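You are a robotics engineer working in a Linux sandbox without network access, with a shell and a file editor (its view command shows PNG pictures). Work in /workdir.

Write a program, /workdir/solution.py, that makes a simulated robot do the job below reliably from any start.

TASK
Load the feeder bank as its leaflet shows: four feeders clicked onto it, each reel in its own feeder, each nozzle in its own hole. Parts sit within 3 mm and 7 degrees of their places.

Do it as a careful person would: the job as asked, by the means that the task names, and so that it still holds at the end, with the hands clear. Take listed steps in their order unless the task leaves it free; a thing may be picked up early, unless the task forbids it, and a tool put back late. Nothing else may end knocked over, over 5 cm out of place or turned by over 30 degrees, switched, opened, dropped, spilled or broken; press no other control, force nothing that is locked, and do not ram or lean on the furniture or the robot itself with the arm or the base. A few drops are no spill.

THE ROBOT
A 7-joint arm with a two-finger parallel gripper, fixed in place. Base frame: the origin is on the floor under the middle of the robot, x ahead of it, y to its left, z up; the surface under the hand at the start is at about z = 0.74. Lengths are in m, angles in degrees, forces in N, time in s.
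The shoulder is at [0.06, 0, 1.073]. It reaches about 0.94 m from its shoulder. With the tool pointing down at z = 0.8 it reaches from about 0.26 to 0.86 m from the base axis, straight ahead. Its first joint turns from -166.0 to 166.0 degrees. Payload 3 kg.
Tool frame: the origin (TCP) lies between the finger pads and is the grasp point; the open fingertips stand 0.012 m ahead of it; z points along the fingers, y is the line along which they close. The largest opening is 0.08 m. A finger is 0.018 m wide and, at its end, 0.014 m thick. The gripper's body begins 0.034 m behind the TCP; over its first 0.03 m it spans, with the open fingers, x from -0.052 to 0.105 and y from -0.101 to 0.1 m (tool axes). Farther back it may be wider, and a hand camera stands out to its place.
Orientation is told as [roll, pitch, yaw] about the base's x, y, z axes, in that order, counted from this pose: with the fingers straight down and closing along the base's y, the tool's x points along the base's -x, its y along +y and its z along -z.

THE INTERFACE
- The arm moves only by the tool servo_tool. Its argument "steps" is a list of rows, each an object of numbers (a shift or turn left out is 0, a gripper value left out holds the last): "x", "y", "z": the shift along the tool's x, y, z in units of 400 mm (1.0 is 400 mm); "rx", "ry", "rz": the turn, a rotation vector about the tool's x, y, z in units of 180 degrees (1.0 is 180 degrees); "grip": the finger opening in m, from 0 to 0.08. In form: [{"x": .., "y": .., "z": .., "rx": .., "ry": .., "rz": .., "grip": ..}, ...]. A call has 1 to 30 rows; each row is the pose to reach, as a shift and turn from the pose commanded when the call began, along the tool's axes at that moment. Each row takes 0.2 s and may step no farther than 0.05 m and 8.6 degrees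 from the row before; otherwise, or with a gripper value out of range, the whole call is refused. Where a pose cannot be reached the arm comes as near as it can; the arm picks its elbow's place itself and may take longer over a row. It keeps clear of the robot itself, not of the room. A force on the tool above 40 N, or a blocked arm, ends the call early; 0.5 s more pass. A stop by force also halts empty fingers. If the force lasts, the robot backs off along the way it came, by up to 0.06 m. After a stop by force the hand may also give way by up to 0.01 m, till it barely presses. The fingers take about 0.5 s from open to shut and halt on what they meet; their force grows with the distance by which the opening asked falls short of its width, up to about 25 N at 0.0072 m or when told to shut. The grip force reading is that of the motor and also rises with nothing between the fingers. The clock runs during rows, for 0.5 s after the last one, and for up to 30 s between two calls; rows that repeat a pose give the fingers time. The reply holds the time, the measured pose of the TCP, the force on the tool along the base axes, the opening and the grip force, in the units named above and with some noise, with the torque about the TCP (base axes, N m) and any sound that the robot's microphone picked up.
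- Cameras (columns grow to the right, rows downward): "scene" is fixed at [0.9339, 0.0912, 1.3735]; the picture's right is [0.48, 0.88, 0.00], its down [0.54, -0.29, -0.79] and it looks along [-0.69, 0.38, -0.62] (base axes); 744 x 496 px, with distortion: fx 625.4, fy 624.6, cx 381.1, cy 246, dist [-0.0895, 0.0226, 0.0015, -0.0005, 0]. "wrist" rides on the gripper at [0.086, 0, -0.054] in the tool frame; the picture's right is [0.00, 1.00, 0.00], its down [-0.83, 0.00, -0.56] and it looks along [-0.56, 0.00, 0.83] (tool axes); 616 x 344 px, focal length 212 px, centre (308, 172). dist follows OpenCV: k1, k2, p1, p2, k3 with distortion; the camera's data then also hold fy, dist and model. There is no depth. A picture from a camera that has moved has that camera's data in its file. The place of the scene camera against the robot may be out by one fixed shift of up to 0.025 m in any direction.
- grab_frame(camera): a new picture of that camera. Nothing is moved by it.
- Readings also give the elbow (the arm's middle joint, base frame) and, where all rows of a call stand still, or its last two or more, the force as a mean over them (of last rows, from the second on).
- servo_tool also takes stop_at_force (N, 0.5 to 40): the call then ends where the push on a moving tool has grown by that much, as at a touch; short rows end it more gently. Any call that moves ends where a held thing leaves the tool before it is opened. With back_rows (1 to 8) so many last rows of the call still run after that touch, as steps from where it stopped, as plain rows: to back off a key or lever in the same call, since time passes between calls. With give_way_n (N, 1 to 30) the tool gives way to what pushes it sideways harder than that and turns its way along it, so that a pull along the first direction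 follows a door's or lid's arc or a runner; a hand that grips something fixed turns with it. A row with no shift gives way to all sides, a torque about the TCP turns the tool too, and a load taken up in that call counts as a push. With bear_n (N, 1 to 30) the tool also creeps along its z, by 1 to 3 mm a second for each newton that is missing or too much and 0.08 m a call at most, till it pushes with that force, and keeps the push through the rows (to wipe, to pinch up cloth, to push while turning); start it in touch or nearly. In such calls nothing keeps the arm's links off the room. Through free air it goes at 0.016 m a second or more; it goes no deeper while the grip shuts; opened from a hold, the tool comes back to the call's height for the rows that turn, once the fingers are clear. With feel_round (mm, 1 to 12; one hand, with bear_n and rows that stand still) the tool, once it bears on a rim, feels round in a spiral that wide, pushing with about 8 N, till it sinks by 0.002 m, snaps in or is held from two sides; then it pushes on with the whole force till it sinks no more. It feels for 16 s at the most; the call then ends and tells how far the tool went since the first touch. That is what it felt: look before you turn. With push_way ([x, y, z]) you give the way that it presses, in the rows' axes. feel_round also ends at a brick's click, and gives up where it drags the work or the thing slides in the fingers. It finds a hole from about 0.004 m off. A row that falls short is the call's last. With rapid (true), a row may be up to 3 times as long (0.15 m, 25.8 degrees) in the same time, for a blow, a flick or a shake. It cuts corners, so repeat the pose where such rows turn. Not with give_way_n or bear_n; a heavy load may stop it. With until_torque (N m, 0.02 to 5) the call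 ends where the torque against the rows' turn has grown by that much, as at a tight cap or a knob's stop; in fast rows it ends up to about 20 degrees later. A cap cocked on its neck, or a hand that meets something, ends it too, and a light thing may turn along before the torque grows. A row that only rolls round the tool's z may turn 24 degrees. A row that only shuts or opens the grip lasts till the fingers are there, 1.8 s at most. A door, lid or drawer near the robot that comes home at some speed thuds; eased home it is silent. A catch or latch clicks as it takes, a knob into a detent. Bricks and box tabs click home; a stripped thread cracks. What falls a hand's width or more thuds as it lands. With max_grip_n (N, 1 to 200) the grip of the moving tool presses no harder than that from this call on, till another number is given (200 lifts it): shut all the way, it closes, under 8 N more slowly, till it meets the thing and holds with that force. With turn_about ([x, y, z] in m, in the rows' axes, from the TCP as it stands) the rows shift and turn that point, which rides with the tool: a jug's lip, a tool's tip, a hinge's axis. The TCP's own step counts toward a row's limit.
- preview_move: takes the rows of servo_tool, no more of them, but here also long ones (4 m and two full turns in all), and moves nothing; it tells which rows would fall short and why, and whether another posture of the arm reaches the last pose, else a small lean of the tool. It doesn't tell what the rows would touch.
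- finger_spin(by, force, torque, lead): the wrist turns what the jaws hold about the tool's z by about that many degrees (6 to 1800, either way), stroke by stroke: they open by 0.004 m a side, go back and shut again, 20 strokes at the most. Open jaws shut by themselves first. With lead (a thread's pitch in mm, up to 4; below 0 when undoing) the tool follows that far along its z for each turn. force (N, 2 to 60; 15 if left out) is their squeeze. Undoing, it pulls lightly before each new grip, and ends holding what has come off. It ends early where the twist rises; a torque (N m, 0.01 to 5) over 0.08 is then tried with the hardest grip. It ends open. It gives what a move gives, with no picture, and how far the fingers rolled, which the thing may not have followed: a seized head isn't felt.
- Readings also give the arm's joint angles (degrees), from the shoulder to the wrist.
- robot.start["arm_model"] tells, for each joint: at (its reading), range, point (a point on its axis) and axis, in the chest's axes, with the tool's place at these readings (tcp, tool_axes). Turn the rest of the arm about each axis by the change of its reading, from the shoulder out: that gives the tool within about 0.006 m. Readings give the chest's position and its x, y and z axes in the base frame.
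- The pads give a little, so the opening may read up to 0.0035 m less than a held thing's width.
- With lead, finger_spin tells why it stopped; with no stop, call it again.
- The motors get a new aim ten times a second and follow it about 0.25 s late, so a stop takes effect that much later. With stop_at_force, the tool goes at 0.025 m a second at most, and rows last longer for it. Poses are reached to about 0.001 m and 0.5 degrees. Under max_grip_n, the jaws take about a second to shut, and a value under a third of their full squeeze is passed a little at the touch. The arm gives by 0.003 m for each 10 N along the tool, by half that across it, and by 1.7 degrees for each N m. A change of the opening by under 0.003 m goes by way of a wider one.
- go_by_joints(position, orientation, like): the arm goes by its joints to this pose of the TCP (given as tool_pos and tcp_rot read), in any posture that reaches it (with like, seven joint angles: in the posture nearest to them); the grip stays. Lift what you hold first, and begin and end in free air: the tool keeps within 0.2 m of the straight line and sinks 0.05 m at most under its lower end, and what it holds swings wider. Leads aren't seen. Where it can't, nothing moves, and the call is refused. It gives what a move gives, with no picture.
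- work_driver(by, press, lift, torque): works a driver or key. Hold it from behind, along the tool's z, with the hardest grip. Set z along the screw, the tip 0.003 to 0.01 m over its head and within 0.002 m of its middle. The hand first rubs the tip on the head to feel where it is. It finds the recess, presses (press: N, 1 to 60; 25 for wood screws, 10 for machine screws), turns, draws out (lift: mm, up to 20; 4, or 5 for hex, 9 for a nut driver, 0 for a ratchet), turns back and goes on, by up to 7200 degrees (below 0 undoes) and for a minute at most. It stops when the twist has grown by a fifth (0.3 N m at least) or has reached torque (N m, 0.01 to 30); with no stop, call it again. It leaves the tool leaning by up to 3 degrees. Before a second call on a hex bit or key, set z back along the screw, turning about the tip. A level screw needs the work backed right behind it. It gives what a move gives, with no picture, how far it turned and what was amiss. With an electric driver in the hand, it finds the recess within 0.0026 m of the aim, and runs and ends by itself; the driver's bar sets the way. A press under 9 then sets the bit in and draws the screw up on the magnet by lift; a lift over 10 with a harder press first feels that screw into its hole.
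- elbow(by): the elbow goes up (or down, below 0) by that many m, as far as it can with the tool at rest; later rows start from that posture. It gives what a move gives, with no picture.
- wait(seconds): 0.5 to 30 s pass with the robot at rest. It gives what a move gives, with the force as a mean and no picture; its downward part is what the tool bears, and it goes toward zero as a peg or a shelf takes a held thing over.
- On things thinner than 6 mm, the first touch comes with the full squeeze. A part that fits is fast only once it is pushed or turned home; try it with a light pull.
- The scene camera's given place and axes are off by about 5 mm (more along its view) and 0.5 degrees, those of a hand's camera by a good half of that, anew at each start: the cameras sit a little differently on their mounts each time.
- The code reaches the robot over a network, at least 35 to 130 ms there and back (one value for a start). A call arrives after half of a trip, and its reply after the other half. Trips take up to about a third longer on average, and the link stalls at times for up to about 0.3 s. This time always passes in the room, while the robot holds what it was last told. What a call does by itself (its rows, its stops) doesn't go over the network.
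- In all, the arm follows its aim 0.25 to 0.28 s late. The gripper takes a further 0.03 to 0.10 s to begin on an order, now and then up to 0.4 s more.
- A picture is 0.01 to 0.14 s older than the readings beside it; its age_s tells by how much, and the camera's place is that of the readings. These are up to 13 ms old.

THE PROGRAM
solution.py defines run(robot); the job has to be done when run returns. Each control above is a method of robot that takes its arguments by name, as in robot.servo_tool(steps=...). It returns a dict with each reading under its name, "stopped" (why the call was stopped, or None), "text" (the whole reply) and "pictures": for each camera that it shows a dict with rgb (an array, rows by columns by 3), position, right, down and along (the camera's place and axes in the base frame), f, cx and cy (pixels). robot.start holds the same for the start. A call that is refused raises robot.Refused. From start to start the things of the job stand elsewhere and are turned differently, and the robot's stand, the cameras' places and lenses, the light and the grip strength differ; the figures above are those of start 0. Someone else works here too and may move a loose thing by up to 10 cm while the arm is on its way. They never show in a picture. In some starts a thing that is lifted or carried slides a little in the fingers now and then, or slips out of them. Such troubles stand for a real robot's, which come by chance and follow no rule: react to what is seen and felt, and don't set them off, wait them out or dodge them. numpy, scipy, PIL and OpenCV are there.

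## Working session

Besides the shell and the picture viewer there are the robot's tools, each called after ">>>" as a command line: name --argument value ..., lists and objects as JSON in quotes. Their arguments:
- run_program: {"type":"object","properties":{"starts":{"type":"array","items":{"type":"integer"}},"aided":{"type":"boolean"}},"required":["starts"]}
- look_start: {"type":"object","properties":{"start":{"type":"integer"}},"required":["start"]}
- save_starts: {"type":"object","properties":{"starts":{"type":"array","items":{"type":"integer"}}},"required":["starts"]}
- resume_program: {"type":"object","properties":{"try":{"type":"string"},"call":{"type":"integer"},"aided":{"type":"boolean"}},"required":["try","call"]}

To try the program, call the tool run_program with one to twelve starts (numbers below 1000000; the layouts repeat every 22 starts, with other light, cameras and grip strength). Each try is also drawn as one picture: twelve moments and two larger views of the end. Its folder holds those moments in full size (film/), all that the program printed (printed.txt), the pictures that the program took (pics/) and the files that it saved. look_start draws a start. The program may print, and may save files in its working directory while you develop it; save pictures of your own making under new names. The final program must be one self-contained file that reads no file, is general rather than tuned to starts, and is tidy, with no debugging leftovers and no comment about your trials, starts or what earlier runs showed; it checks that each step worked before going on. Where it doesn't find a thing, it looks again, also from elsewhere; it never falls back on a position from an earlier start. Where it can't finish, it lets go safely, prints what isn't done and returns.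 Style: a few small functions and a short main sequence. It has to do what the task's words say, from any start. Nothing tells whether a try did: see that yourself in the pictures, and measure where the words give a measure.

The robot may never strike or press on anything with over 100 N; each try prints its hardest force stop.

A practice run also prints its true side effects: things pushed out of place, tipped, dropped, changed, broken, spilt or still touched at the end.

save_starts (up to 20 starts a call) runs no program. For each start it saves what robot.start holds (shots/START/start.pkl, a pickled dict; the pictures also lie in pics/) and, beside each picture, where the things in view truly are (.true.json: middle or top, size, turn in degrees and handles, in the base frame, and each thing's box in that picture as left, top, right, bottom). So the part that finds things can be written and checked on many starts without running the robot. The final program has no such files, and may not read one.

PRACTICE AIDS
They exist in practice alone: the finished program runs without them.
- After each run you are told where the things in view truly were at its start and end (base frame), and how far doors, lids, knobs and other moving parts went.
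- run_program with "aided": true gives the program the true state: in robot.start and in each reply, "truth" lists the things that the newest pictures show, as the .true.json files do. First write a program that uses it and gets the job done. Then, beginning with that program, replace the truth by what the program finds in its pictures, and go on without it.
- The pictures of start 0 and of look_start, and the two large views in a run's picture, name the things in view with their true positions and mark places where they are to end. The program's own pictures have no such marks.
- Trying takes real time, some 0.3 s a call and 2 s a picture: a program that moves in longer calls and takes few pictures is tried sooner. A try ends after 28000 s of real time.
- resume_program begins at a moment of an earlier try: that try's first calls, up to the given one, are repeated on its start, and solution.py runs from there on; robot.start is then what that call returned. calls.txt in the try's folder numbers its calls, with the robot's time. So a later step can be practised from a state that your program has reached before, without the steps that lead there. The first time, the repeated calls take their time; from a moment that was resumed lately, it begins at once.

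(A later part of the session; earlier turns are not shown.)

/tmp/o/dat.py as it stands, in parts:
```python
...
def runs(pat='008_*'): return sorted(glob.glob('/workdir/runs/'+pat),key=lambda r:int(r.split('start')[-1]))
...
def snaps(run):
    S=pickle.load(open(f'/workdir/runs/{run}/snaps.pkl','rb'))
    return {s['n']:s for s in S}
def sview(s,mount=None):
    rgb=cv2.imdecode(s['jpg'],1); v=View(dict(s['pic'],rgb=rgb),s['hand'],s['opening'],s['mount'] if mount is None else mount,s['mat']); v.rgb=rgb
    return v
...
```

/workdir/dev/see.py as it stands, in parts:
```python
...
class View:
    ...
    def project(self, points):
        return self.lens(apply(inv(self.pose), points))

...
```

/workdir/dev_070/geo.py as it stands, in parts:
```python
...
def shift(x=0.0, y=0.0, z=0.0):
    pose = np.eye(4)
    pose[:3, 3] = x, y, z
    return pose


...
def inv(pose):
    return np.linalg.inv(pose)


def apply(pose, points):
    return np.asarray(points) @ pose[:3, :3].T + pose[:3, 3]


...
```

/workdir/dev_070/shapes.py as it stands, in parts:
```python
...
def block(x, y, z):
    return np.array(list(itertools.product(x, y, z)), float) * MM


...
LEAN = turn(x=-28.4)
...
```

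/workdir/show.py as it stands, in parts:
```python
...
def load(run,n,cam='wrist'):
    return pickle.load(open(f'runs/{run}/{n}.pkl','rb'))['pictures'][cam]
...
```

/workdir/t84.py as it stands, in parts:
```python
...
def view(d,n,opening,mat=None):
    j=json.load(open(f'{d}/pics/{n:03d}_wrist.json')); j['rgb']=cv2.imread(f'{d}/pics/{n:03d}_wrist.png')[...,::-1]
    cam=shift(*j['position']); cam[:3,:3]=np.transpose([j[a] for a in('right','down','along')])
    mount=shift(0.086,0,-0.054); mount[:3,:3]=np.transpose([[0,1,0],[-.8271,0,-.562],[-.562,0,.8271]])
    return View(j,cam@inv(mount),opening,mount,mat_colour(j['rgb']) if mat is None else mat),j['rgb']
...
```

>>> run_program --starts '[183,184,185,186,187,188,189,190,191,192,193,196]'

```text
start 183: the program ran to its end; ended at 582 s after 523 calls; force stops 0; side effects: none; picture: runs/073_start183/film.png
truly, at the start (base frame, m): feeder bank middle [0.384, 0.494, 0.751], turned -38.0 degrees; mini reel middle [0.5, 0.292, 0.793], turned -51.0 degrees; mini reel middle [0.458, 0.345, 0.793], turned -51.0 degrees; mini reel middle [0.521, 0.265, 0.793], turned -51.0 degrees; mini reel middle [0.479, 0.318, 0.793], turned -51.0 degrees; placer nozzle middle [0.227, 0.463, 0.756], turned -125.0 degrees; placer nozzle middle [0.636, 0.358, 0.756], turned 59.0 degrees; tape feeder middle [0.24, 0.676, 0.772], turned -49.0 degrees; tape feeder middle [0.084, 0.57, 0.749], turned 165.0 degrees; tape feeder middle [0.285, 0.625, 0.772], turned -49.0 degrees; tape feeder middle [0.307, 0.599, 0.772], turned -49.0 degrees; reel stand middle [0.465, 0.285, 0.751], turned -51.0 degrees; thumb nut middle [0.77, 0.086, 0.83], turned -45.0 degrees; finger guard middle [0.795, 0.06, 0.818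], turned -45.0 degrees; drive fan middle [0.795, 0.06, 0.805], turned -45.0 degrees; drive heat sink middle [0.795, 0.06, 0.786], turned -45.0 degrees
truly, at the end (base frame, m): feeder bank middle [0.383, 0.494, 0.751], turned -38.0 degrees; mini reel middle [0.362, 0.553, 0.824], turned -38.0 degrees; mini reel middle [0.39, 0.531, 0.824], turned -38.0 degrees; mini reel middle [0.418, 0.509, 0.824], turned -38.0 degrees; mini reel middle [0.447, 0.486, 0.824], turned -38.0 degrees; placer nozzle middle [0.316, 0.446, 0.768], turned -90.0 degrees; placer nozzle middle [0.354, 0.417, 0.768], turned 38.0 degrees; tape feeder middle [0.406, 0.493, 0.781], turned -38.0 degrees; tape feeder middle [0.377, 0.515, 0.781], turned -38.0 degrees; tape feeder middle [0.434, 0.471, 0.781], turned -38.0 degrees; tape feeder middle [0.349, 0.537, 0.781], turned -38.0 degrees; feeder bank leaflet middle [0.54, 0.66, 0.873], turned -45.0 degrees; reel stand middle [0.465, 0.285, 0.751], turned -51.0 degrees; thumb nut middle [0.77, 0.086, 0.83], turned -45.0 degrees
The bank is loaded.

start 184: the program ran to its end; ended at 648 s after 605 calls; force stops 0; side effects: none; picture: runs/073_start184/film.png
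truly, at the start (base frame, m): feeder bank middle [0.599, 0.017, 0.751], turned -36.0 degrees; mini reel middle [0.803, -0.094, 0.793], turned -16.0 degrees; mini reel middle [0.738, -0.075, 0.793], turned -16.0 degrees; mini reel middle [0.836, -0.103, 0.793], turned -16.0 degrees; mini reel middle [0.77, -0.085, 0.793], turned -16.0 degrees; placer nozzle middle [0.823, -0.238, 0.756], turned -63.0 degrees; placer nozzle middle [0.574, -0.146, 0.756], turned -38.0 degrees; tape feeder middle [0.464, 0.208, 0.772], turned -45.0 degrees; tape feeder middle [0.488, 0.184, 0.772], turned -45.0 degrees; tape feeder middle [0.399, 0.212, 0.749], turned -40.0 degrees; tape feeder middle [0.536, 0.136, 0.772], turned -45.0 degrees
truly, at the end (base frame, m): feeder bank middle [0.597, 0.017, 0.751], turned -36.0 degrees; mini reel middle [0.573, 0.075, 0.824], turned -36.0 degrees; mini reel middle [0.603, 0.054, 0.824], turned -36.0 degrees; mini reel middle [0.632, 0.033, 0.824], turned -36.0 degrees; mini reel middle [0.661, 0.012, 0.824], turned -36.0 degrees; placer nozzle middle [0.532, -0.033, 0.768], turned -51.0 degrees; placer nozzle middle [0.571, -0.061, 0.768], turned -45.0 degrees; tape feeder middle [0.561, 0.059, 0.781], turned -36.0 degrees; tape feeder middle [0.62, 0.017, 0.781], turned -36.0 degrees; tape feeder middle [0.649, -0.004, 0.781], turned -36.0 degrees; tape feeder middle [0.59, 0.038, 0.781], turned -36.0 degrees; reel stand middle [0.779, -0.119, 0.751], turned -16.0 degrees; thumb nut middle [1.018, -0.374, 0.83], turned -45.0 degrees
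The bank is loaded.

start 185: the program ran to its end; ended at 1124 s after 940 calls; force stops 0; side effects: none; picture: runs/073_start185/film.png
truly, at the start (base frame, m): feeder bank middle [0.619, 0.028, 0.751], turned -43.0 degrees; mini reel middle [0.742, -0.144, 0.793], turned -17.0 degrees; mini reel middle [0.677, -0.125, 0.793], turned -17.0 degrees; mini reel middle [0.774, -0.154, 0.793], turned -17.0 degrees; mini reel middle [0.709, -0.134, 0.793], turned -17.0 degrees; placer nozzle middle [0.879, -0.117, 0.756], turned -152.0 degrees; placer nozzle middle [0.495, -0.034, 0.756], turned 57.0 degrees; tape feeder middle [0.444, 0.242, 0.753], turned -144.0 degrees; tape feeder middle [0.456, 0.161, 0.772], turned -54.0 degrees; tape feeder middle [0.476, 0.134, 0.772], turned -54.0 degrees; tape feeder middle [0.496, 0.106, 0.772], turned -54.0 degrees; feeder stand middle [0.466, 0.147, 0.746], turned -54.0 degrees
truly, at the end (base frame, m): feeder bank middle [0.618, 0.028, 0.751], turned -43.0 degrees; mini reel middle [0.601, 0.089, 0.824], turned -43.0 degrees; mini reel middle [0.628, 0.064, 0.824], turned -43.0 degrees; mini reel middle [0.654, 0.04, 0.824], turned -43.0 degrees; mini reel middle [0.68, 0.016, 0.824], turned -43.0 degrees; placer nozzle middle [0.547, -0.014, 0.768], turned -57.0 degrees; placer nozzle middle [0.582, -0.047, 0.768], turned 60.0 degrees; tape feeder middle [0.667, 0.001, 0.781], turned -43.0 degrees; tape feeder middle [0.587, 0.074, 0.781], turned -43.0 degrees; tape feeder middle [0.64, 0.025, 0.781], turned -43.0 degrees; tape feeder middle [0.614, 0.05, 0.781], turned -43.0 degrees; reel stand middle [0.716, -0.169, 0.751], turned -17.0 degrees
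Looking again: the feeder is not where it should be.
Looking again: the bank is not where it should be.
Looking again: no feeder can be taken to its place.
The bank is loaded.

start 186: the program ran to its end; ended at 446 s after 445 calls; force stops 0; side effects: none; picture: runs/073_start186/film.png
truly, at the start (base frame, m): feeder bank middle [0.353, 0.507, 0.751], turned -4.0 degrees; mini reel middle [0.56, 0.484, 0.793], turned -2.0 degrees; mini reel middle [0.492, 0.486, 0.793], turned -2.0 degrees; mini reel middle [0.594, 0.483, 0.793], turned -2.0 degrees; mini reel middle [0.526, 0.485, 0.793], turned -2.0 degrees; placer nozzle middle [0.485, 0.35, 0.756], turned 136.0 degrees; placer nozzle middle [0.464, 0.537, 0.756], turned 22.0 degrees; tape feeder middle [0.125, 0.535, 0.772], turned -2.0 degrees; tape feeder middle [0.159, 0.534, 0.772], turned -2.0 degrees; tape feeder middle [0.193, 0.533, 0.772], turned -2.0 degrees; tape feeder middle [0.227, 0.532, 0.772], turned -2.0 degrees; reel stand middle [0.542, 0.454, 0.751], turned -2.0 degrees
truly, at the end (base frame, m): feeder bank middle [0.352, 0.507, 0.751], turned -4.0 degrees; mini reel middle [0.301, 0.544, 0.824], turned -4.0 degrees; mini reel middle [0.337, 0.541, 0.824], turned -4.0 degrees; mini reel middle [0.373, 0.538, 0.824], turned -4.0 degrees; mini reel middle [0.409, 0.536, 0.824], turned -4.0 degrees; placer nozzle middle [0.323, 0.43, 0.768], turned 133.0 degrees; placer nozzle middle [0.371, 0.426, 0.768], turned -68.0 degrees; tape feeder middle [0.407, 0.516, 0.781], turned -4.0 degrees; tape feeder middle [0.3, 0.524, 0.781], turned -4.0 degrees; tape feeder middle [0.371, 0.518, 0.781], turned -4.0 degrees; tape feeder middle [0.335, 0.521, 0.781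], turned -4.0 degrees; reel stand middle [0.542, 0.454, 0.751], turned -2.0 degrees
The bank is loaded.

start 187: the program ran to its end; ended at 593 s after 523 calls; force stops 0; side effects: none; picture: runs/073_start187/film.png
truly, at the start (base frame, m): feeder bank middle [0.465, 0.457, 0.751], turned 0.0 degrees; mini reel middle [0.695, 0.459, 0.793], turned 10.0 degrees; mini reel middle [0.628, 0.447, 0.793], turned 10.0 degrees; mini reel middle [0.729, 0.465, 0.793], turned 10.0 degrees; mini reel middle [0.662, 0.453, 0.793], turned 10.0 degrees; placer nozzle middle [0.595, 0.466, 0.756], turned 89.0 degrees; placer nozzle middle [0.369, 0.338, 0.756], turned 170.0 degrees; tape feeder middle [0.231, 0.475, 0.772], turned 0.0 degrees; tape feeder middle [0.352, 0.296, 0.749], turned 0.0 degrees; tape feeder middle [0.299, 0.475, 0.772], turned 0.0 degrees; tape feeder middle [0.333, 0.475, 0.772], turned 0.0 degrees
truly, at the end (base frame, m): feeder bank middle [0.465, 0.457, 0.751], turned 0.0 degrees; mini reel middle [0.411, 0.49, 0.824], turned 0.0 degrees; mini reel middle [0.447, 0.49, 0.824], turned 0.0 degrees; mini reel middle [0.483, 0.49, 0.824], turned 0.0 degrees; mini reel middle [0.519, 0.49, 0.824], turned 0.0 degrees; placer nozzle middle [0.441, 0.377, 0.768], turned -1.0 degrees; placer nozzle middle [0.489, 0.378, 0.768], turned -119.0 degrees; tape feeder middle [0.483, 0.47, 0.781], turned 0.0 degrees; tape feeder middle [0.447, 0.47, 0.781], turned 0.0 degrees; tape feeder middle [0.519, 0.47, 0.781], turned 0.0 degrees; tape feeder middle [0.411, 0.47, 0.781], turned 0.0 degrees; reel stand middle [0.684, 0.425, 0.751], turned 10.0 degrees
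The bank is loaded.

start 188: the program ran to its end; ended at 494 s after 451 calls; force stops 0; side effects: none; picture: runs/073_start188/film.png
truly, at the start (base frame, m): feeder bank middle [0.466, 0.538, 0.751], turned 3.0 degrees; mini reel middle [0.656, 0.493, 0.793], turned 2.0 degrees; mini reel middle [0.588, 0.491, 0.793], turned 2.0 degrees; mini reel middle [0.69, 0.494, 0.793], turned 2.0 degrees; mini reel middle [0.622, 0.492, 0.793], turned 2.0 degrees; placer nozzle middle [0.749, 0.387, 0.756], turned -60.0 degrees; placer nozzle middle [0.737, 0.425, 0.756], turned 34.0 degrees; tape feeder middle [0.242, 0.535, 0.772], turned 1.0 degrees; tape feeder middle [0.276, 0.536, 0.772], turned 1.0 degrees; tape feeder middle [0.31, 0.537, 0.772], turned 1.0 degrees; tape feeder middle [0.344, 0.538, 0.772], turned 1.0 degrees; feeder stand middle [0.293, 0.537, 0.746], turned 1.0 degrees; reel stand middle [0.64, 0.461, 0.751], turned 2.0 degrees; feeder bank leaflet middle [0.542, 0.748, 0.873], turned 0.0 degrees
truly, at the end (base frame, m): feeder bank middle [0.466, 0.537, 0.751], turned 3.0 degrees; mini reel middle [0.411, 0.568, 0.824], turned 3.0 degrees; mini reel middle [0.446, 0.569, 0.824], turned 3.0 degrees; mini reel middle [0.482, 0.571, 0.824], turned 3.0 degrees; mini reel middle [0.518, 0.573, 0.824], turned 3.0 degrees; placer nozzle middle [0.446, 0.457, 0.768], turned 16.0 degrees; placer nozzle middle [0.494, 0.459, 0.768], turned 66.0 degrees; tape feeder middle [0.519, 0.553, 0.781], turned 3.0 degrees; tape feeder middle [0.412, 0.547, 0.781], turned 3.0 degrees; tape feeder middle [0.483, 0.551, 0.781], turned 3.0 degrees; tape feeder middle [0.447, 0.549, 0.781], turned 3.0 degrees; reel stand middle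 [0.64, 0.461, 0.751], turned 2.0 degrees; feeder bank leaflet middle [0.542, 0.748, 0.873], turned 0.0 degrees
The bank is loaded.

start 189: the program ran to its end; ended at 524 s after 496 calls; force stops 0; side effects: none; picture: runs/073_start189/film.png
truly, at the start (base frame, m): feeder bank middle [0.369, 0.44, 0.751], turned -168.0 degrees; mini reel middle [0.587, 0.51, 0.793], turned 6.0 degrees; mini reel middle [0.519, 0.503, 0.793], turned 6.0 degrees; mini reel middle [0.621, 0.514, 0.793], turned 6.0 degrees; mini reel middle [0.553, 0.507, 0.793], turned 6.0 degrees; placer nozzle middle [0.696, 0.594, 0.756], turned -8.0 degrees; placer nozzle middle [0.382, 0.665, 0.756], turned -81.0 degrees; tape feeder middle [0.135, 0.5, 0.772], turned 1.0 degrees; tape feeder middle [0.169, 0.501, 0.772], turned 1.0 degrees; tape feeder middle [0.203, 0.501, 0.772], turned 1.0 degrees; tape feeder middle [0.237, 0.502, 0.772], turned 1.0 degrees; reel stand middle [0.573, 0.478, 0.751], turned 6.0 degrees; feeder stand middle [0.186, 0.501, 0.746], turned 1.0 degrees
truly, at the end (base frame, m): feeder bank middle [0.369, 0.44, 0.751], turned -168.0 degrees; mini reel middle [0.43, 0.415, 0.824], turned 12.0 degrees; mini reel middle [0.394, 0.408, 0.824], turned 12.0 degrees; mini reel middle [0.359, 0.4, 0.824], turned 12.0 degrees; mini reel middle [0.324, 0.394, 0.824], turned 12.0 degrees; placer nozzle middle [0.377, 0.523, 0.768], turned -100.0 degrees; placer nozzle middle [0.33, 0.512, 0.768], turned 80.0 degrees; tape feeder middle [0.389, 0.431, 0.781], turned -168.0 degrees; tape feeder middle [0.354, 0.424, 0.781], turned -168.0 degrees; tape feeder middle [0.319, 0.416, 0.781], turned -168.0 degrees; tape feeder middle [0.425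, 0.438, 0.781], turned -168.0 degrees; reel stand middle [0.573, 0.478, 0.751], turned 6.0 degrees; thumb nut middle [0.934, 0.555, 0.83], turned 0.0 degrees
The bank is loaded.

start 190: the program ran to its end; ended at 474 s after 460 calls; force stops 0; side effects: none; picture: runs/073_start190/film.png
truly, at the start (base frame, m): feeder bank middle [0.329, 0.454, 0.751], turned -34.0 degrees; mini reel middle [0.565, 0.358, 0.793], turned -56.0 degrees; mini reel middle [0.527, 0.414, 0.793], turned -56.0 degrees; mini reel middle [0.584, 0.329, 0.793], turned -56.0 degrees; mini reel middle [0.546, 0.386, 0.793], turned -56.0 degrees; placer nozzle middle [0.351, 0.31, 0.756], turned -46.0 degrees; placer nozzle middle [0.613, 0.278, 0.756], turned 130.0 degrees; tape feeder middle [0.216, 0.671, 0.772], turned -45.0 degrees; tape feeder middle [0.24, 0.647, 0.772], turned -45.0 degrees; tape feeder middle [0.264, 0.623, 0.772], turned -45.0 degrees; tape feeder middle [0.288, 0.599, 0.772], turned -45.0 degrees
truly, at the end (base frame, m): feeder bank middle [0.329, 0.454, 0.751], turned -34.0 degrees; mini reel middle [0.302, 0.511, 0.824], turned -34.0 degrees; mini reel middle [0.332, 0.491, 0.824], turned -34.0 degrees; mini reel middle [0.362, 0.471, 0.824], turned -34.0 degrees; mini reel middle [0.392, 0.452, 0.824], turned -34.0 degrees; placer nozzle middle [0.265, 0.402, 0.768], turned 133.0 degrees; placer nozzle middle [0.305, 0.375, 0.768], turned -90.0 degrees; tape feeder middle [0.381, 0.435, 0.781], turned -34.0 degrees; tape feeder middle [0.291, 0.494, 0.781], turned -34.0 degrees; tape feeder middle [0.351, 0.455, 0.781], turned -33.0 degrees; tape feeder middle [0.321, 0.474, 0.781], turned -34.0 degrees; feeder bank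 leaflet middle [0.54, 0.66, 0.873], turned -45.0 degrees; reel stand middle [0.53, 0.354, 0.751], turned -56.0 degrees
The bank is loaded.

start 191: the program ran to its end; ended at 520 s after 472 calls; force stops 0; side effects: none; picture: runs/073_start191/film.png
truly, at the start (base frame, m): feeder bank middle [0.153, 0.629, 0.751], turned -55.0 degrees; mini reel middle [0.327, 0.518, 0.793], turned -45.0 degrees; mini reel middle [0.279, 0.566, 0.793], turned -45.0 degrees; mini reel middle [0.352, 0.494, 0.793], turned -45.0 degrees; mini reel middle [0.303, 0.542, 0.793], turned -45.0 degrees; placer nozzle middle [0.392, 0.45, 0.756], turned 17.0 degrees; placer nozzle middle [0.419, 0.505, 0.756], turned 105.0 degrees; tape feeder middle [0.005, 0.824, 0.772], turned -51.0 degrees; tape feeder middle [0.026, 0.797, 0.772], turned -51.0 degrees; tape feeder middle [0.048, 0.771, 0.772], turned -51.0 degrees; tape feeder middle [0.069, 0.744, 0.772], turned -51.0 degrees
truly, at the end (base frame, m): feeder bank middle [0.153, 0.629, 0.751], turned -55.0 degrees; mini reel middle [0.149, 0.692, 0.824], turned -55.0 degrees; mini reel middle [0.17, 0.663, 0.824], turned -55.0 degrees; mini reel middle [0.19, 0.633, 0.824], turned -55.0 degrees; mini reel middle [0.211, 0.603, 0.824], turned -55.0 degrees; placer nozzle middle [0.074, 0.603, 0.768], turned 48.0 degrees; placer nozzle middle [0.102, 0.564, 0.768], turned -176.0 degrees; tape feeder middle [0.194, 0.592, 0.781], turned -55.0 degrees; tape feeder middle [0.132, 0.68, 0.781], turned -55.0 degrees; tape feeder middle [0.174, 0.621, 0.781], turned -55.0 degrees; tape feeder middle [0.153, 0.651, 0.781], turned -55.0 degrees; feeder bank leaflet middle [0.309, 0.807, 0.873], turned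 -45.0 degrees; reel stand middle [0.293, 0.508, 0.751], turned -45.0 degrees
The bank is loaded.

start 192: the program ran to its end; ended at 678 s after 592 calls; force stops 0; side effects: none; picture: runs/073_start192/film.png
truly, at the start (base frame, m): feeder bank middle [0.457, 0.463, 0.751], turned 0.0 degrees; mini reel middle [0.691, 0.496, 0.793], turned -6.0 degrees; mini reel middle [0.624, 0.502, 0.793], turned -6.0 degrees; mini reel middle [0.725, 0.492, 0.793], turned -6.0 degrees; mini reel middle [0.657, 0.499, 0.793], turned -6.0 degrees; placer nozzle middle [0.594, 0.503, 0.756], turned -80.0 degrees; placer nozzle middle [0.751, 0.338, 0.756], turned -7.0 degrees; tape feeder middle [0.231, 0.493, 0.772], turned -1.0 degrees; tape feeder middle [0.265, 0.493, 0.772], turned -1.0 degrees; tape feeder middle [0.299, 0.492, 0.772], turned -1.0 degrees; tape feeder middle [0.574, 0.308, 0.749], turned -80.0 degrees
truly, at the end (base frame, m): feeder bank middle [0.457, 0.463, 0.751], turned 0.0 degrees; mini reel middle [0.404, 0.497, 0.824], turned 0.0 degrees; mini reel middle [0.439, 0.497, 0.824], turned 0.0 degrees; mini reel middle [0.475, 0.497, 0.824], turned 0.0 degrees; mini reel middle [0.511, 0.497, 0.824], turned 0.0 degrees; placer nozzle middle [0.433, 0.384, 0.768], turned -169.0 degrees; placer nozzle middle [0.481, 0.384, 0.768], turned 36.0 degrees; tape feeder middle [0.511, 0.476, 0.781], turned 0.0 degrees; tape feeder middle [0.403, 0.476, 0.781], turned 0.0 degrees; tape feeder middle [0.475, 0.476, 0.781], turned 0.0 degrees; tape feeder middle [0.439, 0.476, 0.781], turned 0.0 degrees; reel stand middle [0.671, 0.466, 0.751], turned -6.0 degrees
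Looking again: the feeder is not between the fingers.
The bank is loaded.

start 193: the program ran to its end; ended at 495 s after 495 calls; force stops 0; side effects: none; picture: runs/073_start193/film.png
truly, at the start (base frame, m): feeder bank middle [0.361, 0.531, 0.751], turned -9.0 degrees; mini reel middle [0.589, 0.596, 0.793], turned -2.0 degrees; mini reel middle [0.521, 0.598, 0.793], turned -2.0 degrees; mini reel middle [0.623, 0.595, 0.793], turned -2.0 degrees; mini reel middle [0.555, 0.597, 0.793], turned -2.0 degrees; placer nozzle middle [0.335, 0.678, 0.756], turned 153.0 degrees; placer nozzle middle [0.686, 0.552, 0.756], turned 154.0 degrees; tape feeder middle [0.112, 0.601, 0.772], turned -2.0 degrees; tape feeder middle [0.146, 0.6, 0.772], turned -2.0 degrees; tape feeder middle [0.18, 0.599, 0.772], turned -2.0 degrees; tape feeder middle [0.214, 0.598, 0.772], turned -2.0 degrees; feeder stand middle [0.163, 0.599, 0.746], turned -2.0 degrees; feeder bank leaflet middle [0.365, 0.799, 0.873], turned 0.0 degrees; reel stand middle [0.571, 0.565, 0.751], turned -2.0 degrees
truly, at the end (base frame, m): feeder bank middle [0.361, 0.531, 0.751], turned -9.0 degrees; mini reel middle [0.313, 0.572, 0.824], turned -8.0 degrees; mini reel middle [0.348, 0.566, 0.824], turned -9.0 degrees; mini reel middle [0.384, 0.561, 0.824], turned -9.0 degrees; mini reel middle [0.42, 0.556, 0.824], turned -9.0 degrees; placer nozzle middle [0.326, 0.457, 0.768], turned 141.0 degrees; placer nozzle middle [0.373, 0.449, 0.768], turned 160.0 degrees; tape feeder middle [0.416, 0.536, 0.781], turned -9.0 degrees; tape feeder middle [0.309, 0.552, 0.781], turned -9.0 degrees; tape feeder middle [0.381, 0.541, 0.781], turned -9.0 degrees; tape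 feeder middle [0.345, 0.546, 0.781], turned -9.0 degrees; reel stand middle [0.571, 0.565, 0.751], turned -2.0 degrees
The bank is loaded.

start 196: the program ran to its end; ended at 555 s after 517 calls; force stops 0; side effects: none; picture: runs/073_start196/film.png
truly, at the start (base frame, m): feeder bank middle [0.316, 0.505, 0.751], turned 11.0 degrees; mini reel middle [0.524, 0.595, 0.793], turned -1.0 degrees; mini reel middle [0.456, 0.595, 0.793], turned -1.0 degrees; mini reel middle [0.558, 0.594, 0.793], turned -1.0 degrees; mini reel middle [0.49, 0.595, 0.793], turned -1.0 degrees; placer nozzle middle [0.469, 0.677, 0.756], turned 130.0 degrees; placer nozzle middle [0.605, 0.498, 0.756], turned -94.0 degrees; tape feeder middle [0.076, 0.525, 0.772], turned 5.0 degrees; tape feeder middle [0.109, 0.527, 0.772], turned 5.0 degrees; tape feeder middle [0.143, 0.53, 0.772], turned 5.0 degrees; tape feeder middle [0.12, 0.684, 0.749], turned -158.0 degrees; feeder stand middle [0.126, 0.529, 0.746], turned 5.0 degrees
truly, at the end (base frame, m): feeder bank middle [0.316, 0.505, 0.751], turned 11.0 degrees; mini reel middle [0.256, 0.527, 0.824], turned 11.0 degrees; mini reel middle [0.292, 0.534, 0.824], turned 11.0 degrees; mini reel middle [0.327, 0.541, 0.824], turned 11.0 degrees; mini reel middle [0.362, 0.548, 0.824], turned 11.0 degrees; placer nozzle middle [0.308, 0.423, 0.768], turned 139.0 degrees; placer nozzle middle [0.354, 0.432, 0.768], turned -41.0 degrees; tape feeder middle [0.366, 0.528, 0.781], turned 11.0 degrees; tape feeder middle [0.26, 0.507, 0.781], turned 11.0 degrees; tape feeder middle [0.331, 0.521, 0.781], turned 11.0 degrees; tape feeder middle [0.296, 0.514, 0.781], turned 11.0 degrees; reel stand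 middle [0.507, 0.564, 0.751], turned -1.0 degrees
The bank is loaded.
```

```bash
cd /workdir; rm -rf dev_073; cp -r dev dev_073; cp solution.py sol_073.py; ls shots/13 shots/13/pics; python - <<'EOF'
import json,glob
for f in glob.glob('/workdir/shots/13/pics/*true.json')[:1]:
    j=json.load(open(f)); j=j if isinstance(j,list) else j.get('things',j)
    for t in j:
        if any(k in t['name'] for k in('reel','bank')): print(t)
EOF
for d in dev_014 dev_019 dev_031 dev_048; do echo $d; grep -A9 "^def seats" $d/*.py | cut -d- -f2- | cut -c1-170; done; ls runs/073_start189/pics | grep wrist.png | tr '\n' ' ' | sed 's/_wrist.png//g'
```

```text
shots/13:
pics
start.pkl

shots/13/pics:
000_scene.json
000_scene.png
000_scene.true.json
000_wrist.json
000_wrist.png
000_wrist.true.json
{'name': 'feeder bank', 'centre': [0.369, 0.44, 0.751], 'size': [0.156, 0.19, 0.022], 'yaw': -168.0, 'tilt': 0, 'foot_top_z': [0.74, 0.762], 'box': [293, 226, 369, 270]}
{'name': 'mini reel', 'centre': [0.587, 0.51, 0.793], 'size': [0.011, 0.1, 0.1], 'yaw': 6.0, 'tilt': 1, 'foot_top_z': [0.742, 0.844], 'box': [336, 302, 368, 319]}
{'name': 'mini reel', 'centre': [0.519, 0.503, 0.793], 'size': [0.011, 0.1, 0.1], 'yaw': 6.0, 'tilt': 1, 'foot_top_z': [0.742, 0.844], 'box': [335, 279, 369, 309]}
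{'name': 'mini reel', 'centre': [0.621, 0.514, 0.793], 'size': [0.011, 0.1, 0.1], 'yaw': 6.0, 'tilt': 1, 'foot_top_z': [0.742, 0.844], 'box': [336, 306, 367, 324]}
{'name': 'mini reel', 'centre': [0.553, 0.507, 0.793], 'size': [0.011, 0.1, 0.1], 'yaw': 6.0, 'tilt': 1, 'foot_top_z': [0.742, 0.844], 'box': [335, 294, 368, 314]}
dev_014
dev_014/plan.py:def seats(scene, thing, place):
    """The poses in which a part fills its place; a reel is to keep its face and its turn where it can."""
    goal = scene.bank.pose @ place
    if thing.kind == "nozzle":
        return [(0, goal @ turn(z=spin)) for spin in range(0, 360, 15)]
    if thing.kind == "reel":
        facing = goal @ turn(z=180 * (thing.pose[:3, 0] @ goal[:3, 0] < 0))
        return [(flip / 60 + abs(roll) / 5, facing @ turn(z=flip) @ turn(x=roll))
                for flip in (0, 180) for roll in (0, -15, 15, -30, 30)]
    return [(0, goal)]
dev_019
dev_019/plan.py:def seats(scene, thing, place):
    """The poses in which a part fills its place; a reel is to keep its face and its turn where it can."""
    goal = scene.bank.pose @ place
    if thing.kind == "nozzle":
        return [(0, goal @ turn(z=spin)) for spin in range(0, 360, 15)]
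    if thing.kind == "reel":
        facing = goal @ turn(z=180 * (thing.pose[:3, 0] @ goal[:3, 0] < 0))
        return [(flip / 60 + abs(roll) / 5, facing @ turn(z=flip) @ turn(x=roll))
                for flip in (0, 180) for roll in (0, -15, 15, -30, 30)]
    return [(0, goal)]
dev_031
dev_031/plan.py:def seats(scene, thing, place):
    """The poses in which a part fills its place; a reel is to keep its face and its turn where it can."""
    goal = scene.bank.pose @ place
    if thing.kind == "nozzle":
        return [(0, goal @ turn(z=spin)) for spin in range(0, 360, 15)]
    if thing.kind == "reel":
        facing = goal @ turn(z=180 * (thing.pose[:3, 0] @ goal[:3, 0] < 0))
        return [(flip / 60 + abs(roll) / 5, facing @ turn(z=flip) @ turn(x=roll))
                for flip in (0, 180) for roll in (0, -15, 15, -30, 30)]
    return [(0, goal)]
dev_048
dev_048/plan.py:def seats(scene, thing, place):
    """The poses in which a part fills its place; a reel is to keep its face and its turn where it can."""
    goal = scene.bank.pose @ place
    if thing.kind == "nozzle":
        return [(0, goal @ turn(z=spin)) for spin in range(0, 360, 15)]
    if thing.kind == "reel":
        facing = goal @ turn(z=180 * (thing.pose[:3, 0] @ goal[:3, 0] < 0))
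        return [(flip / 60 + abs(roll) / 5, facing @ turn(z=flip) @ turn(x=roll))
                for flip in (0, 180) for roll in (0, -15, 15, -30, 30)]
    return [(0, goal)]
000 006 009 011 014 021 024 026 030 037 044 055 076 094 102 123 141 144 163 181 191 213 230 272 289 309 314 331 351 354 372 391 396 415 434 440 457 474 481 500 517 526 528 530 536 539 541 
```

>>> look_start --start 189

```text
t: 0.0
tool_pos: [0.4039, 0.2689, 1.042]
tcp_rot: [0.0, 0.0, 0.0]
force: [-0.4, -0.3, -0.3]
wrist_torque: [-0.01, 0.01, -0.01]
gripper_width: 0.08
gripper_force: 0.1
joint angles: [36.3, -17.2, 1.7, 141.8, 0.6, 55.4, 37.6]
elbow: [0.0468, -0.0075, 1.4005]
chest position: [-0.0, 0.0001, 1.073]
chest axes: [[1.0, -0.0004, 0.0], [0.0004, 1.0, 0.0], [0.0, 0.0, 1.0]]
pictures: runs/074_start189/pics/000_scene.png, runs/074_start189/pics/000_wrist.png
```

```bash
cd /workdir; cat > t87.py <<'EOF'
from dat import *
# sharpest rectified leaflet, and both faces of the red reel
run='068_start158'; S=snaps(run); out=[]
def rect(v,P,xs,ys,ax):
    g=np.zeros((len(ys),len(xs),3)); g[...,ax[0]]=xs[None]; g[...,ax[1]]=ys[:,None]
    return cv2.remap(v.rgb,v.project(apply(P,g)),None,cv2.INTER_CUBIC)[...,::-1]
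for name in('red reel','white reel'):
  for side in(1,-1):
    c=[]
    for r in runs('068_*'):
      for n,s in snaps(r.split('/')[-1]).items():
        P=dict(s['things']).get(name)
        if P is None or abs(P[2,3]-.793)>.003: continue
        C=s['hand']@s['mount']; e=apply(inv(P),C[:3,3]); l=apply(inv(C),P[:3,3]); u=212*l[:2]/l[2]
        if l[2]>0 and abs(u[0])<240 and -110<u[1]<50: c.append((side*e[0]/np.linalg.norm(e)**2,n,s,P))
    _,n,s,P=max(c,key=lambda x:x[0]); a=np.linspace(-.06,.06,400)
    if (name,side) in(('red reel',1),('white reel',-1)) or 1: out.append(rect(sview(s),P@shift(side*.0055),a*side,-a,(1,2)))
c=[]
for r in runs('068_*'):
  for n,s in snaps(r.split('/')[-1]).items():
    P=dict(s['things']).get('leaflet')
    if P is None: continue
    P=P@LEAN; C=s['hand']@s['mount']; l=apply(inv(C)@P,block((-70,200),(0,),(5,140))); u=212*l[:,:2]/l[:,2:]
    if (l[:,2]>0).all() and (abs(u[:,0])<300).all() and (u[:,1]>-170).all() and (u[:,1]<60).all(): c.append((cv2.contourArea(cv2.convexHull(u.astype('f4'))),n,s,P))
c.sort(key=lambda x:-x[0])
L=[rect(sview(s),P,np.linspace(-.21,.21,800),np.linspace(.297,0,566),(0,2)) for _,n,s,P in c[:2]]
cv2.imwrite('v.png',np.vstack([np.hstack(out),np.hstack(L)]))
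EOF
python t87.py
```

```text
Traceback (most recent call last):
  File "/workdir/t87.py", line 27, in <module>
    cv2.imwrite('v.png',np.vstack([np.hstack(out),np.hstack(L)]))
                                                  ~~~~~~~~~^^^
ValueError: need at least one array to concatenate
```

View /workdir/v.png

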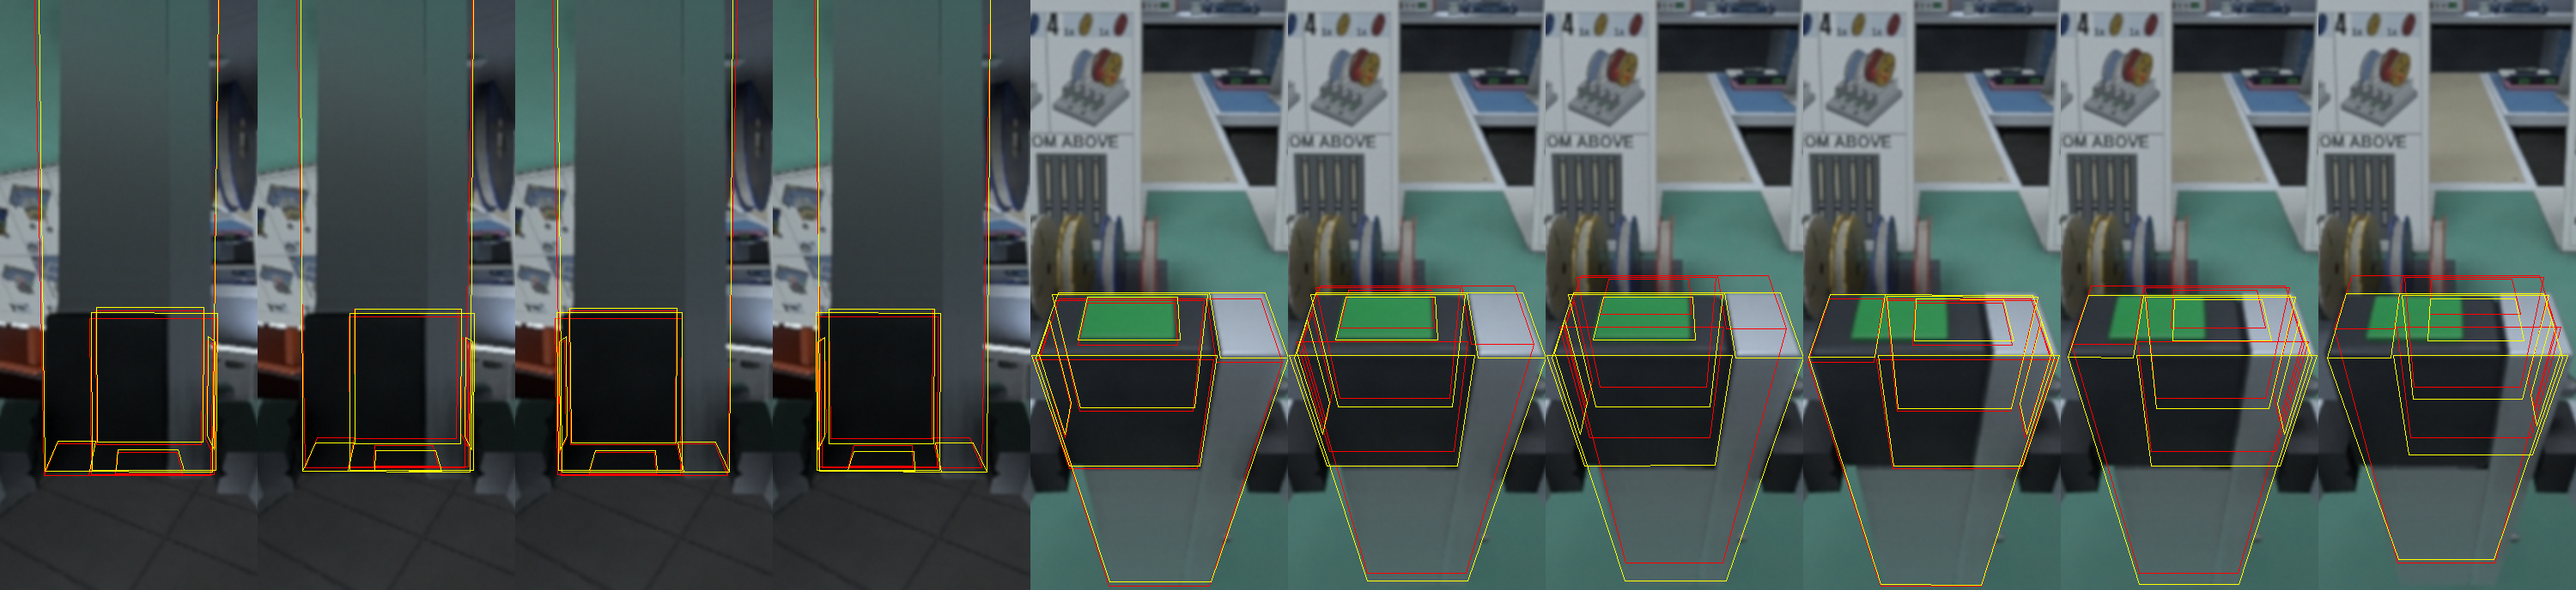

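```bash
cd /workdir; sed -i 's/block((-70,200),(0,),(5,140))/block((-40,175),(0,),(20,120))/; s/(u\[:,1\]<60)/(u[:,1]<140)/' t87.py; python t87.py
```

```text
(no output)
```

View /workdir/v.png

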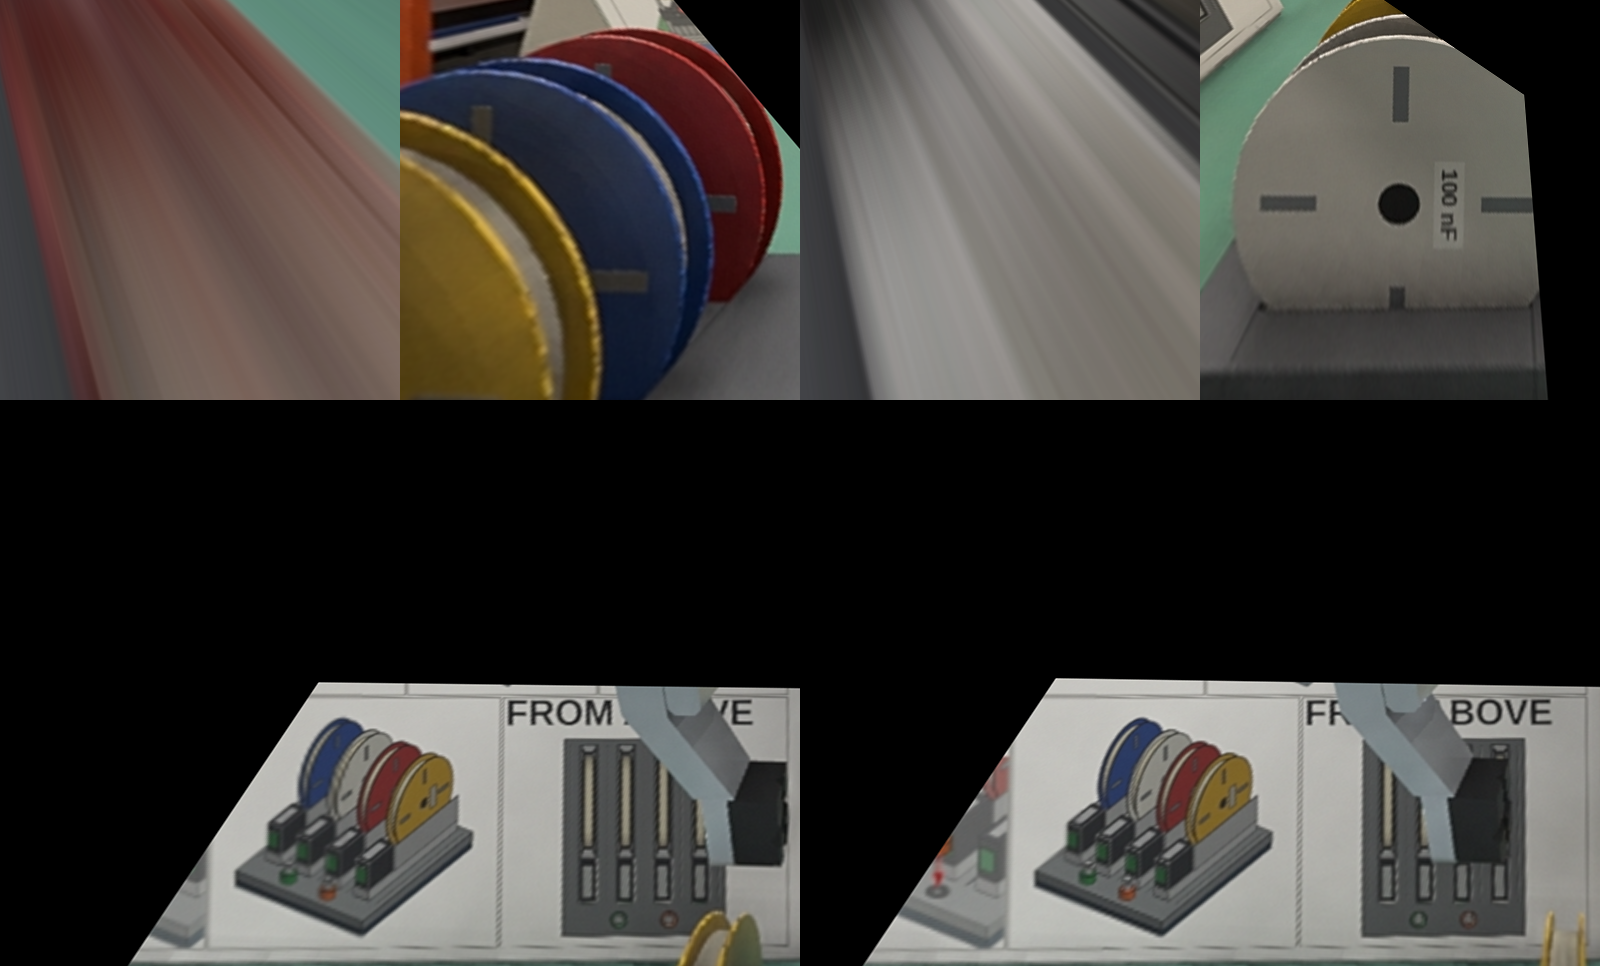

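View /workdir/runs/073_start185/film.png

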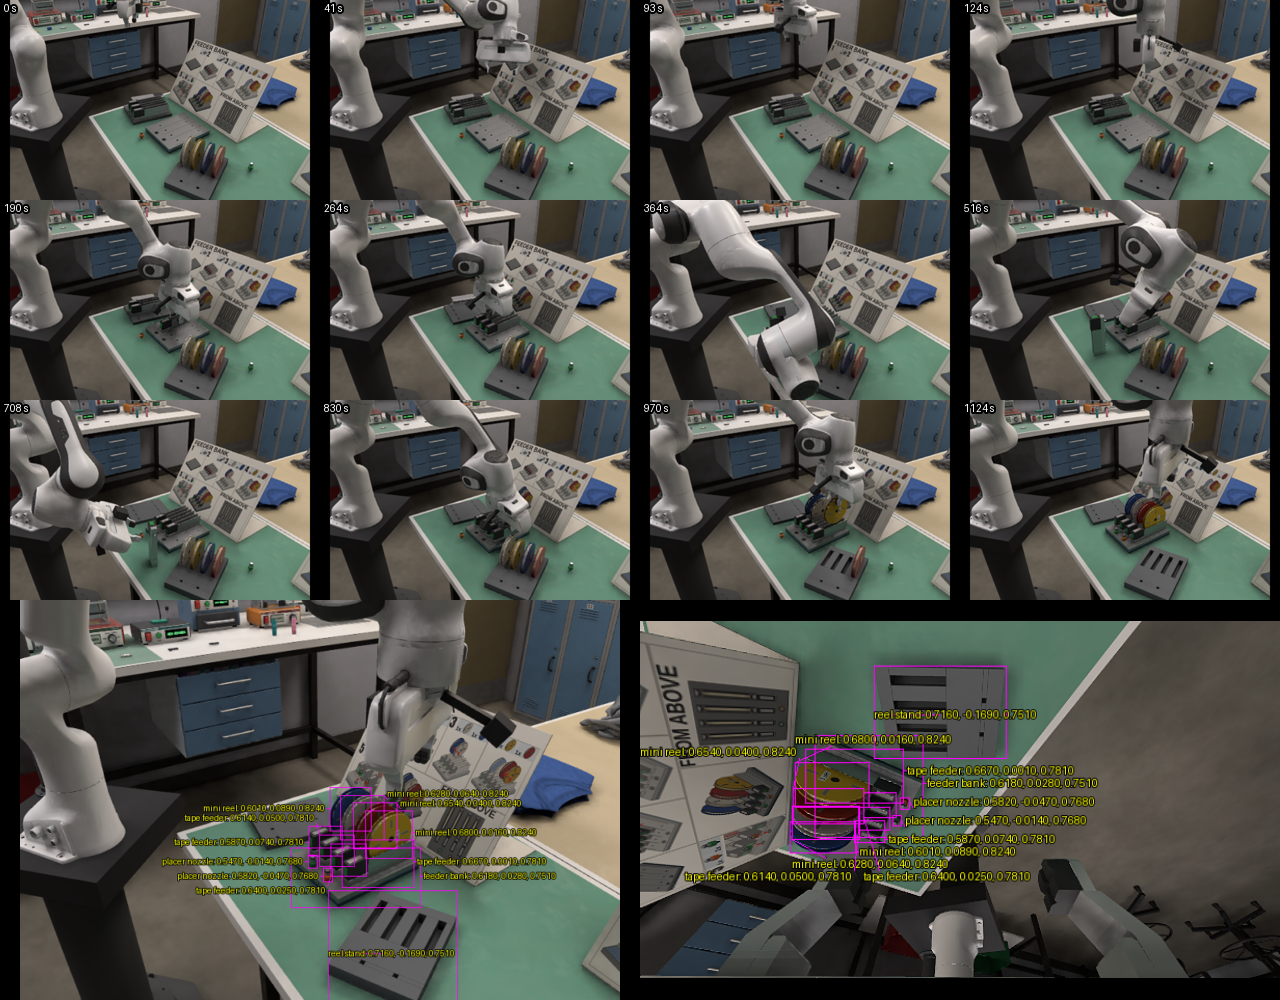

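```bash
cd /workdir; d=runs/073_start185; paste -d: <(grep grab $d/calls.txt | awk '{print $1":"int($2)}') <(ls $d/pics | grep wrist.png | sed 's/_wrist.png//' | sort -n | tail -n +2) | head -78 | tr '\n' ' '
```

```text
5:4:005 7:8:008 9:10:010 11:13:013 13:15:015 19:24:023 21:26:025 23:28:027 25:34:030 31:41:037 37:49:044 46:83:056 56:99:069 58:101:071 60:103:073 66:112:081 68:113:083 70:115:085 73:126:089 79:134:096 85:141:103 89:164:108 102:177:122 118:193:140 121:198:143 137:214:161 153:229:178 156:234:181 173:252:200 189:267:217 193:273:221 214:296:244 233:315:264 242:329:274 260:348:293 279:367:313 288:378:322 307:399:342 315:409:351 342:441:379 344:444:381 346:445:383 352:455:390 354:456:392 356:459:394 359:470:397 365:477:404 371:484:410 376:489:415 379:517:419 396:535:436 415:554:456 422:565:463 435:577:477 455:597:497 458:601:500 471:613:514 490:632:533 493:636:536 506:648:550 526:668:570 529:672:574 542:685:587 562:704:607 565:708:611 578:721:624 598:740:644 606:752:653 608:754:655 610:756:657 616:765:663 618:766:665 620:768:667 629:798:677 649:820:697 665:836:714 696:872:745 711:887:761 
```

```bash
cd /workdir; python - <<'EOF'
import cv2,numpy as np,glob
d='/workdir/runs/073_start185/'
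ns=(56,274,313,322,342,351,381,419,436,456,463,497,500,533,677,697)
t=[cv2.putText(cv2.resize(cv2.imread(d+'pics/%03d_wrist.png'%n),(480,268),interpolation=cv2.INTER_AREA),str(n),(5,25),0,.8,(0,255,255),2) for n in ns]
cv2.imwrite('/workdir/v.png',np.vstack([np.hstack(t[i:i+4]) for i in range(0,16,4)]))
EOF
```

```text
(no output)
```

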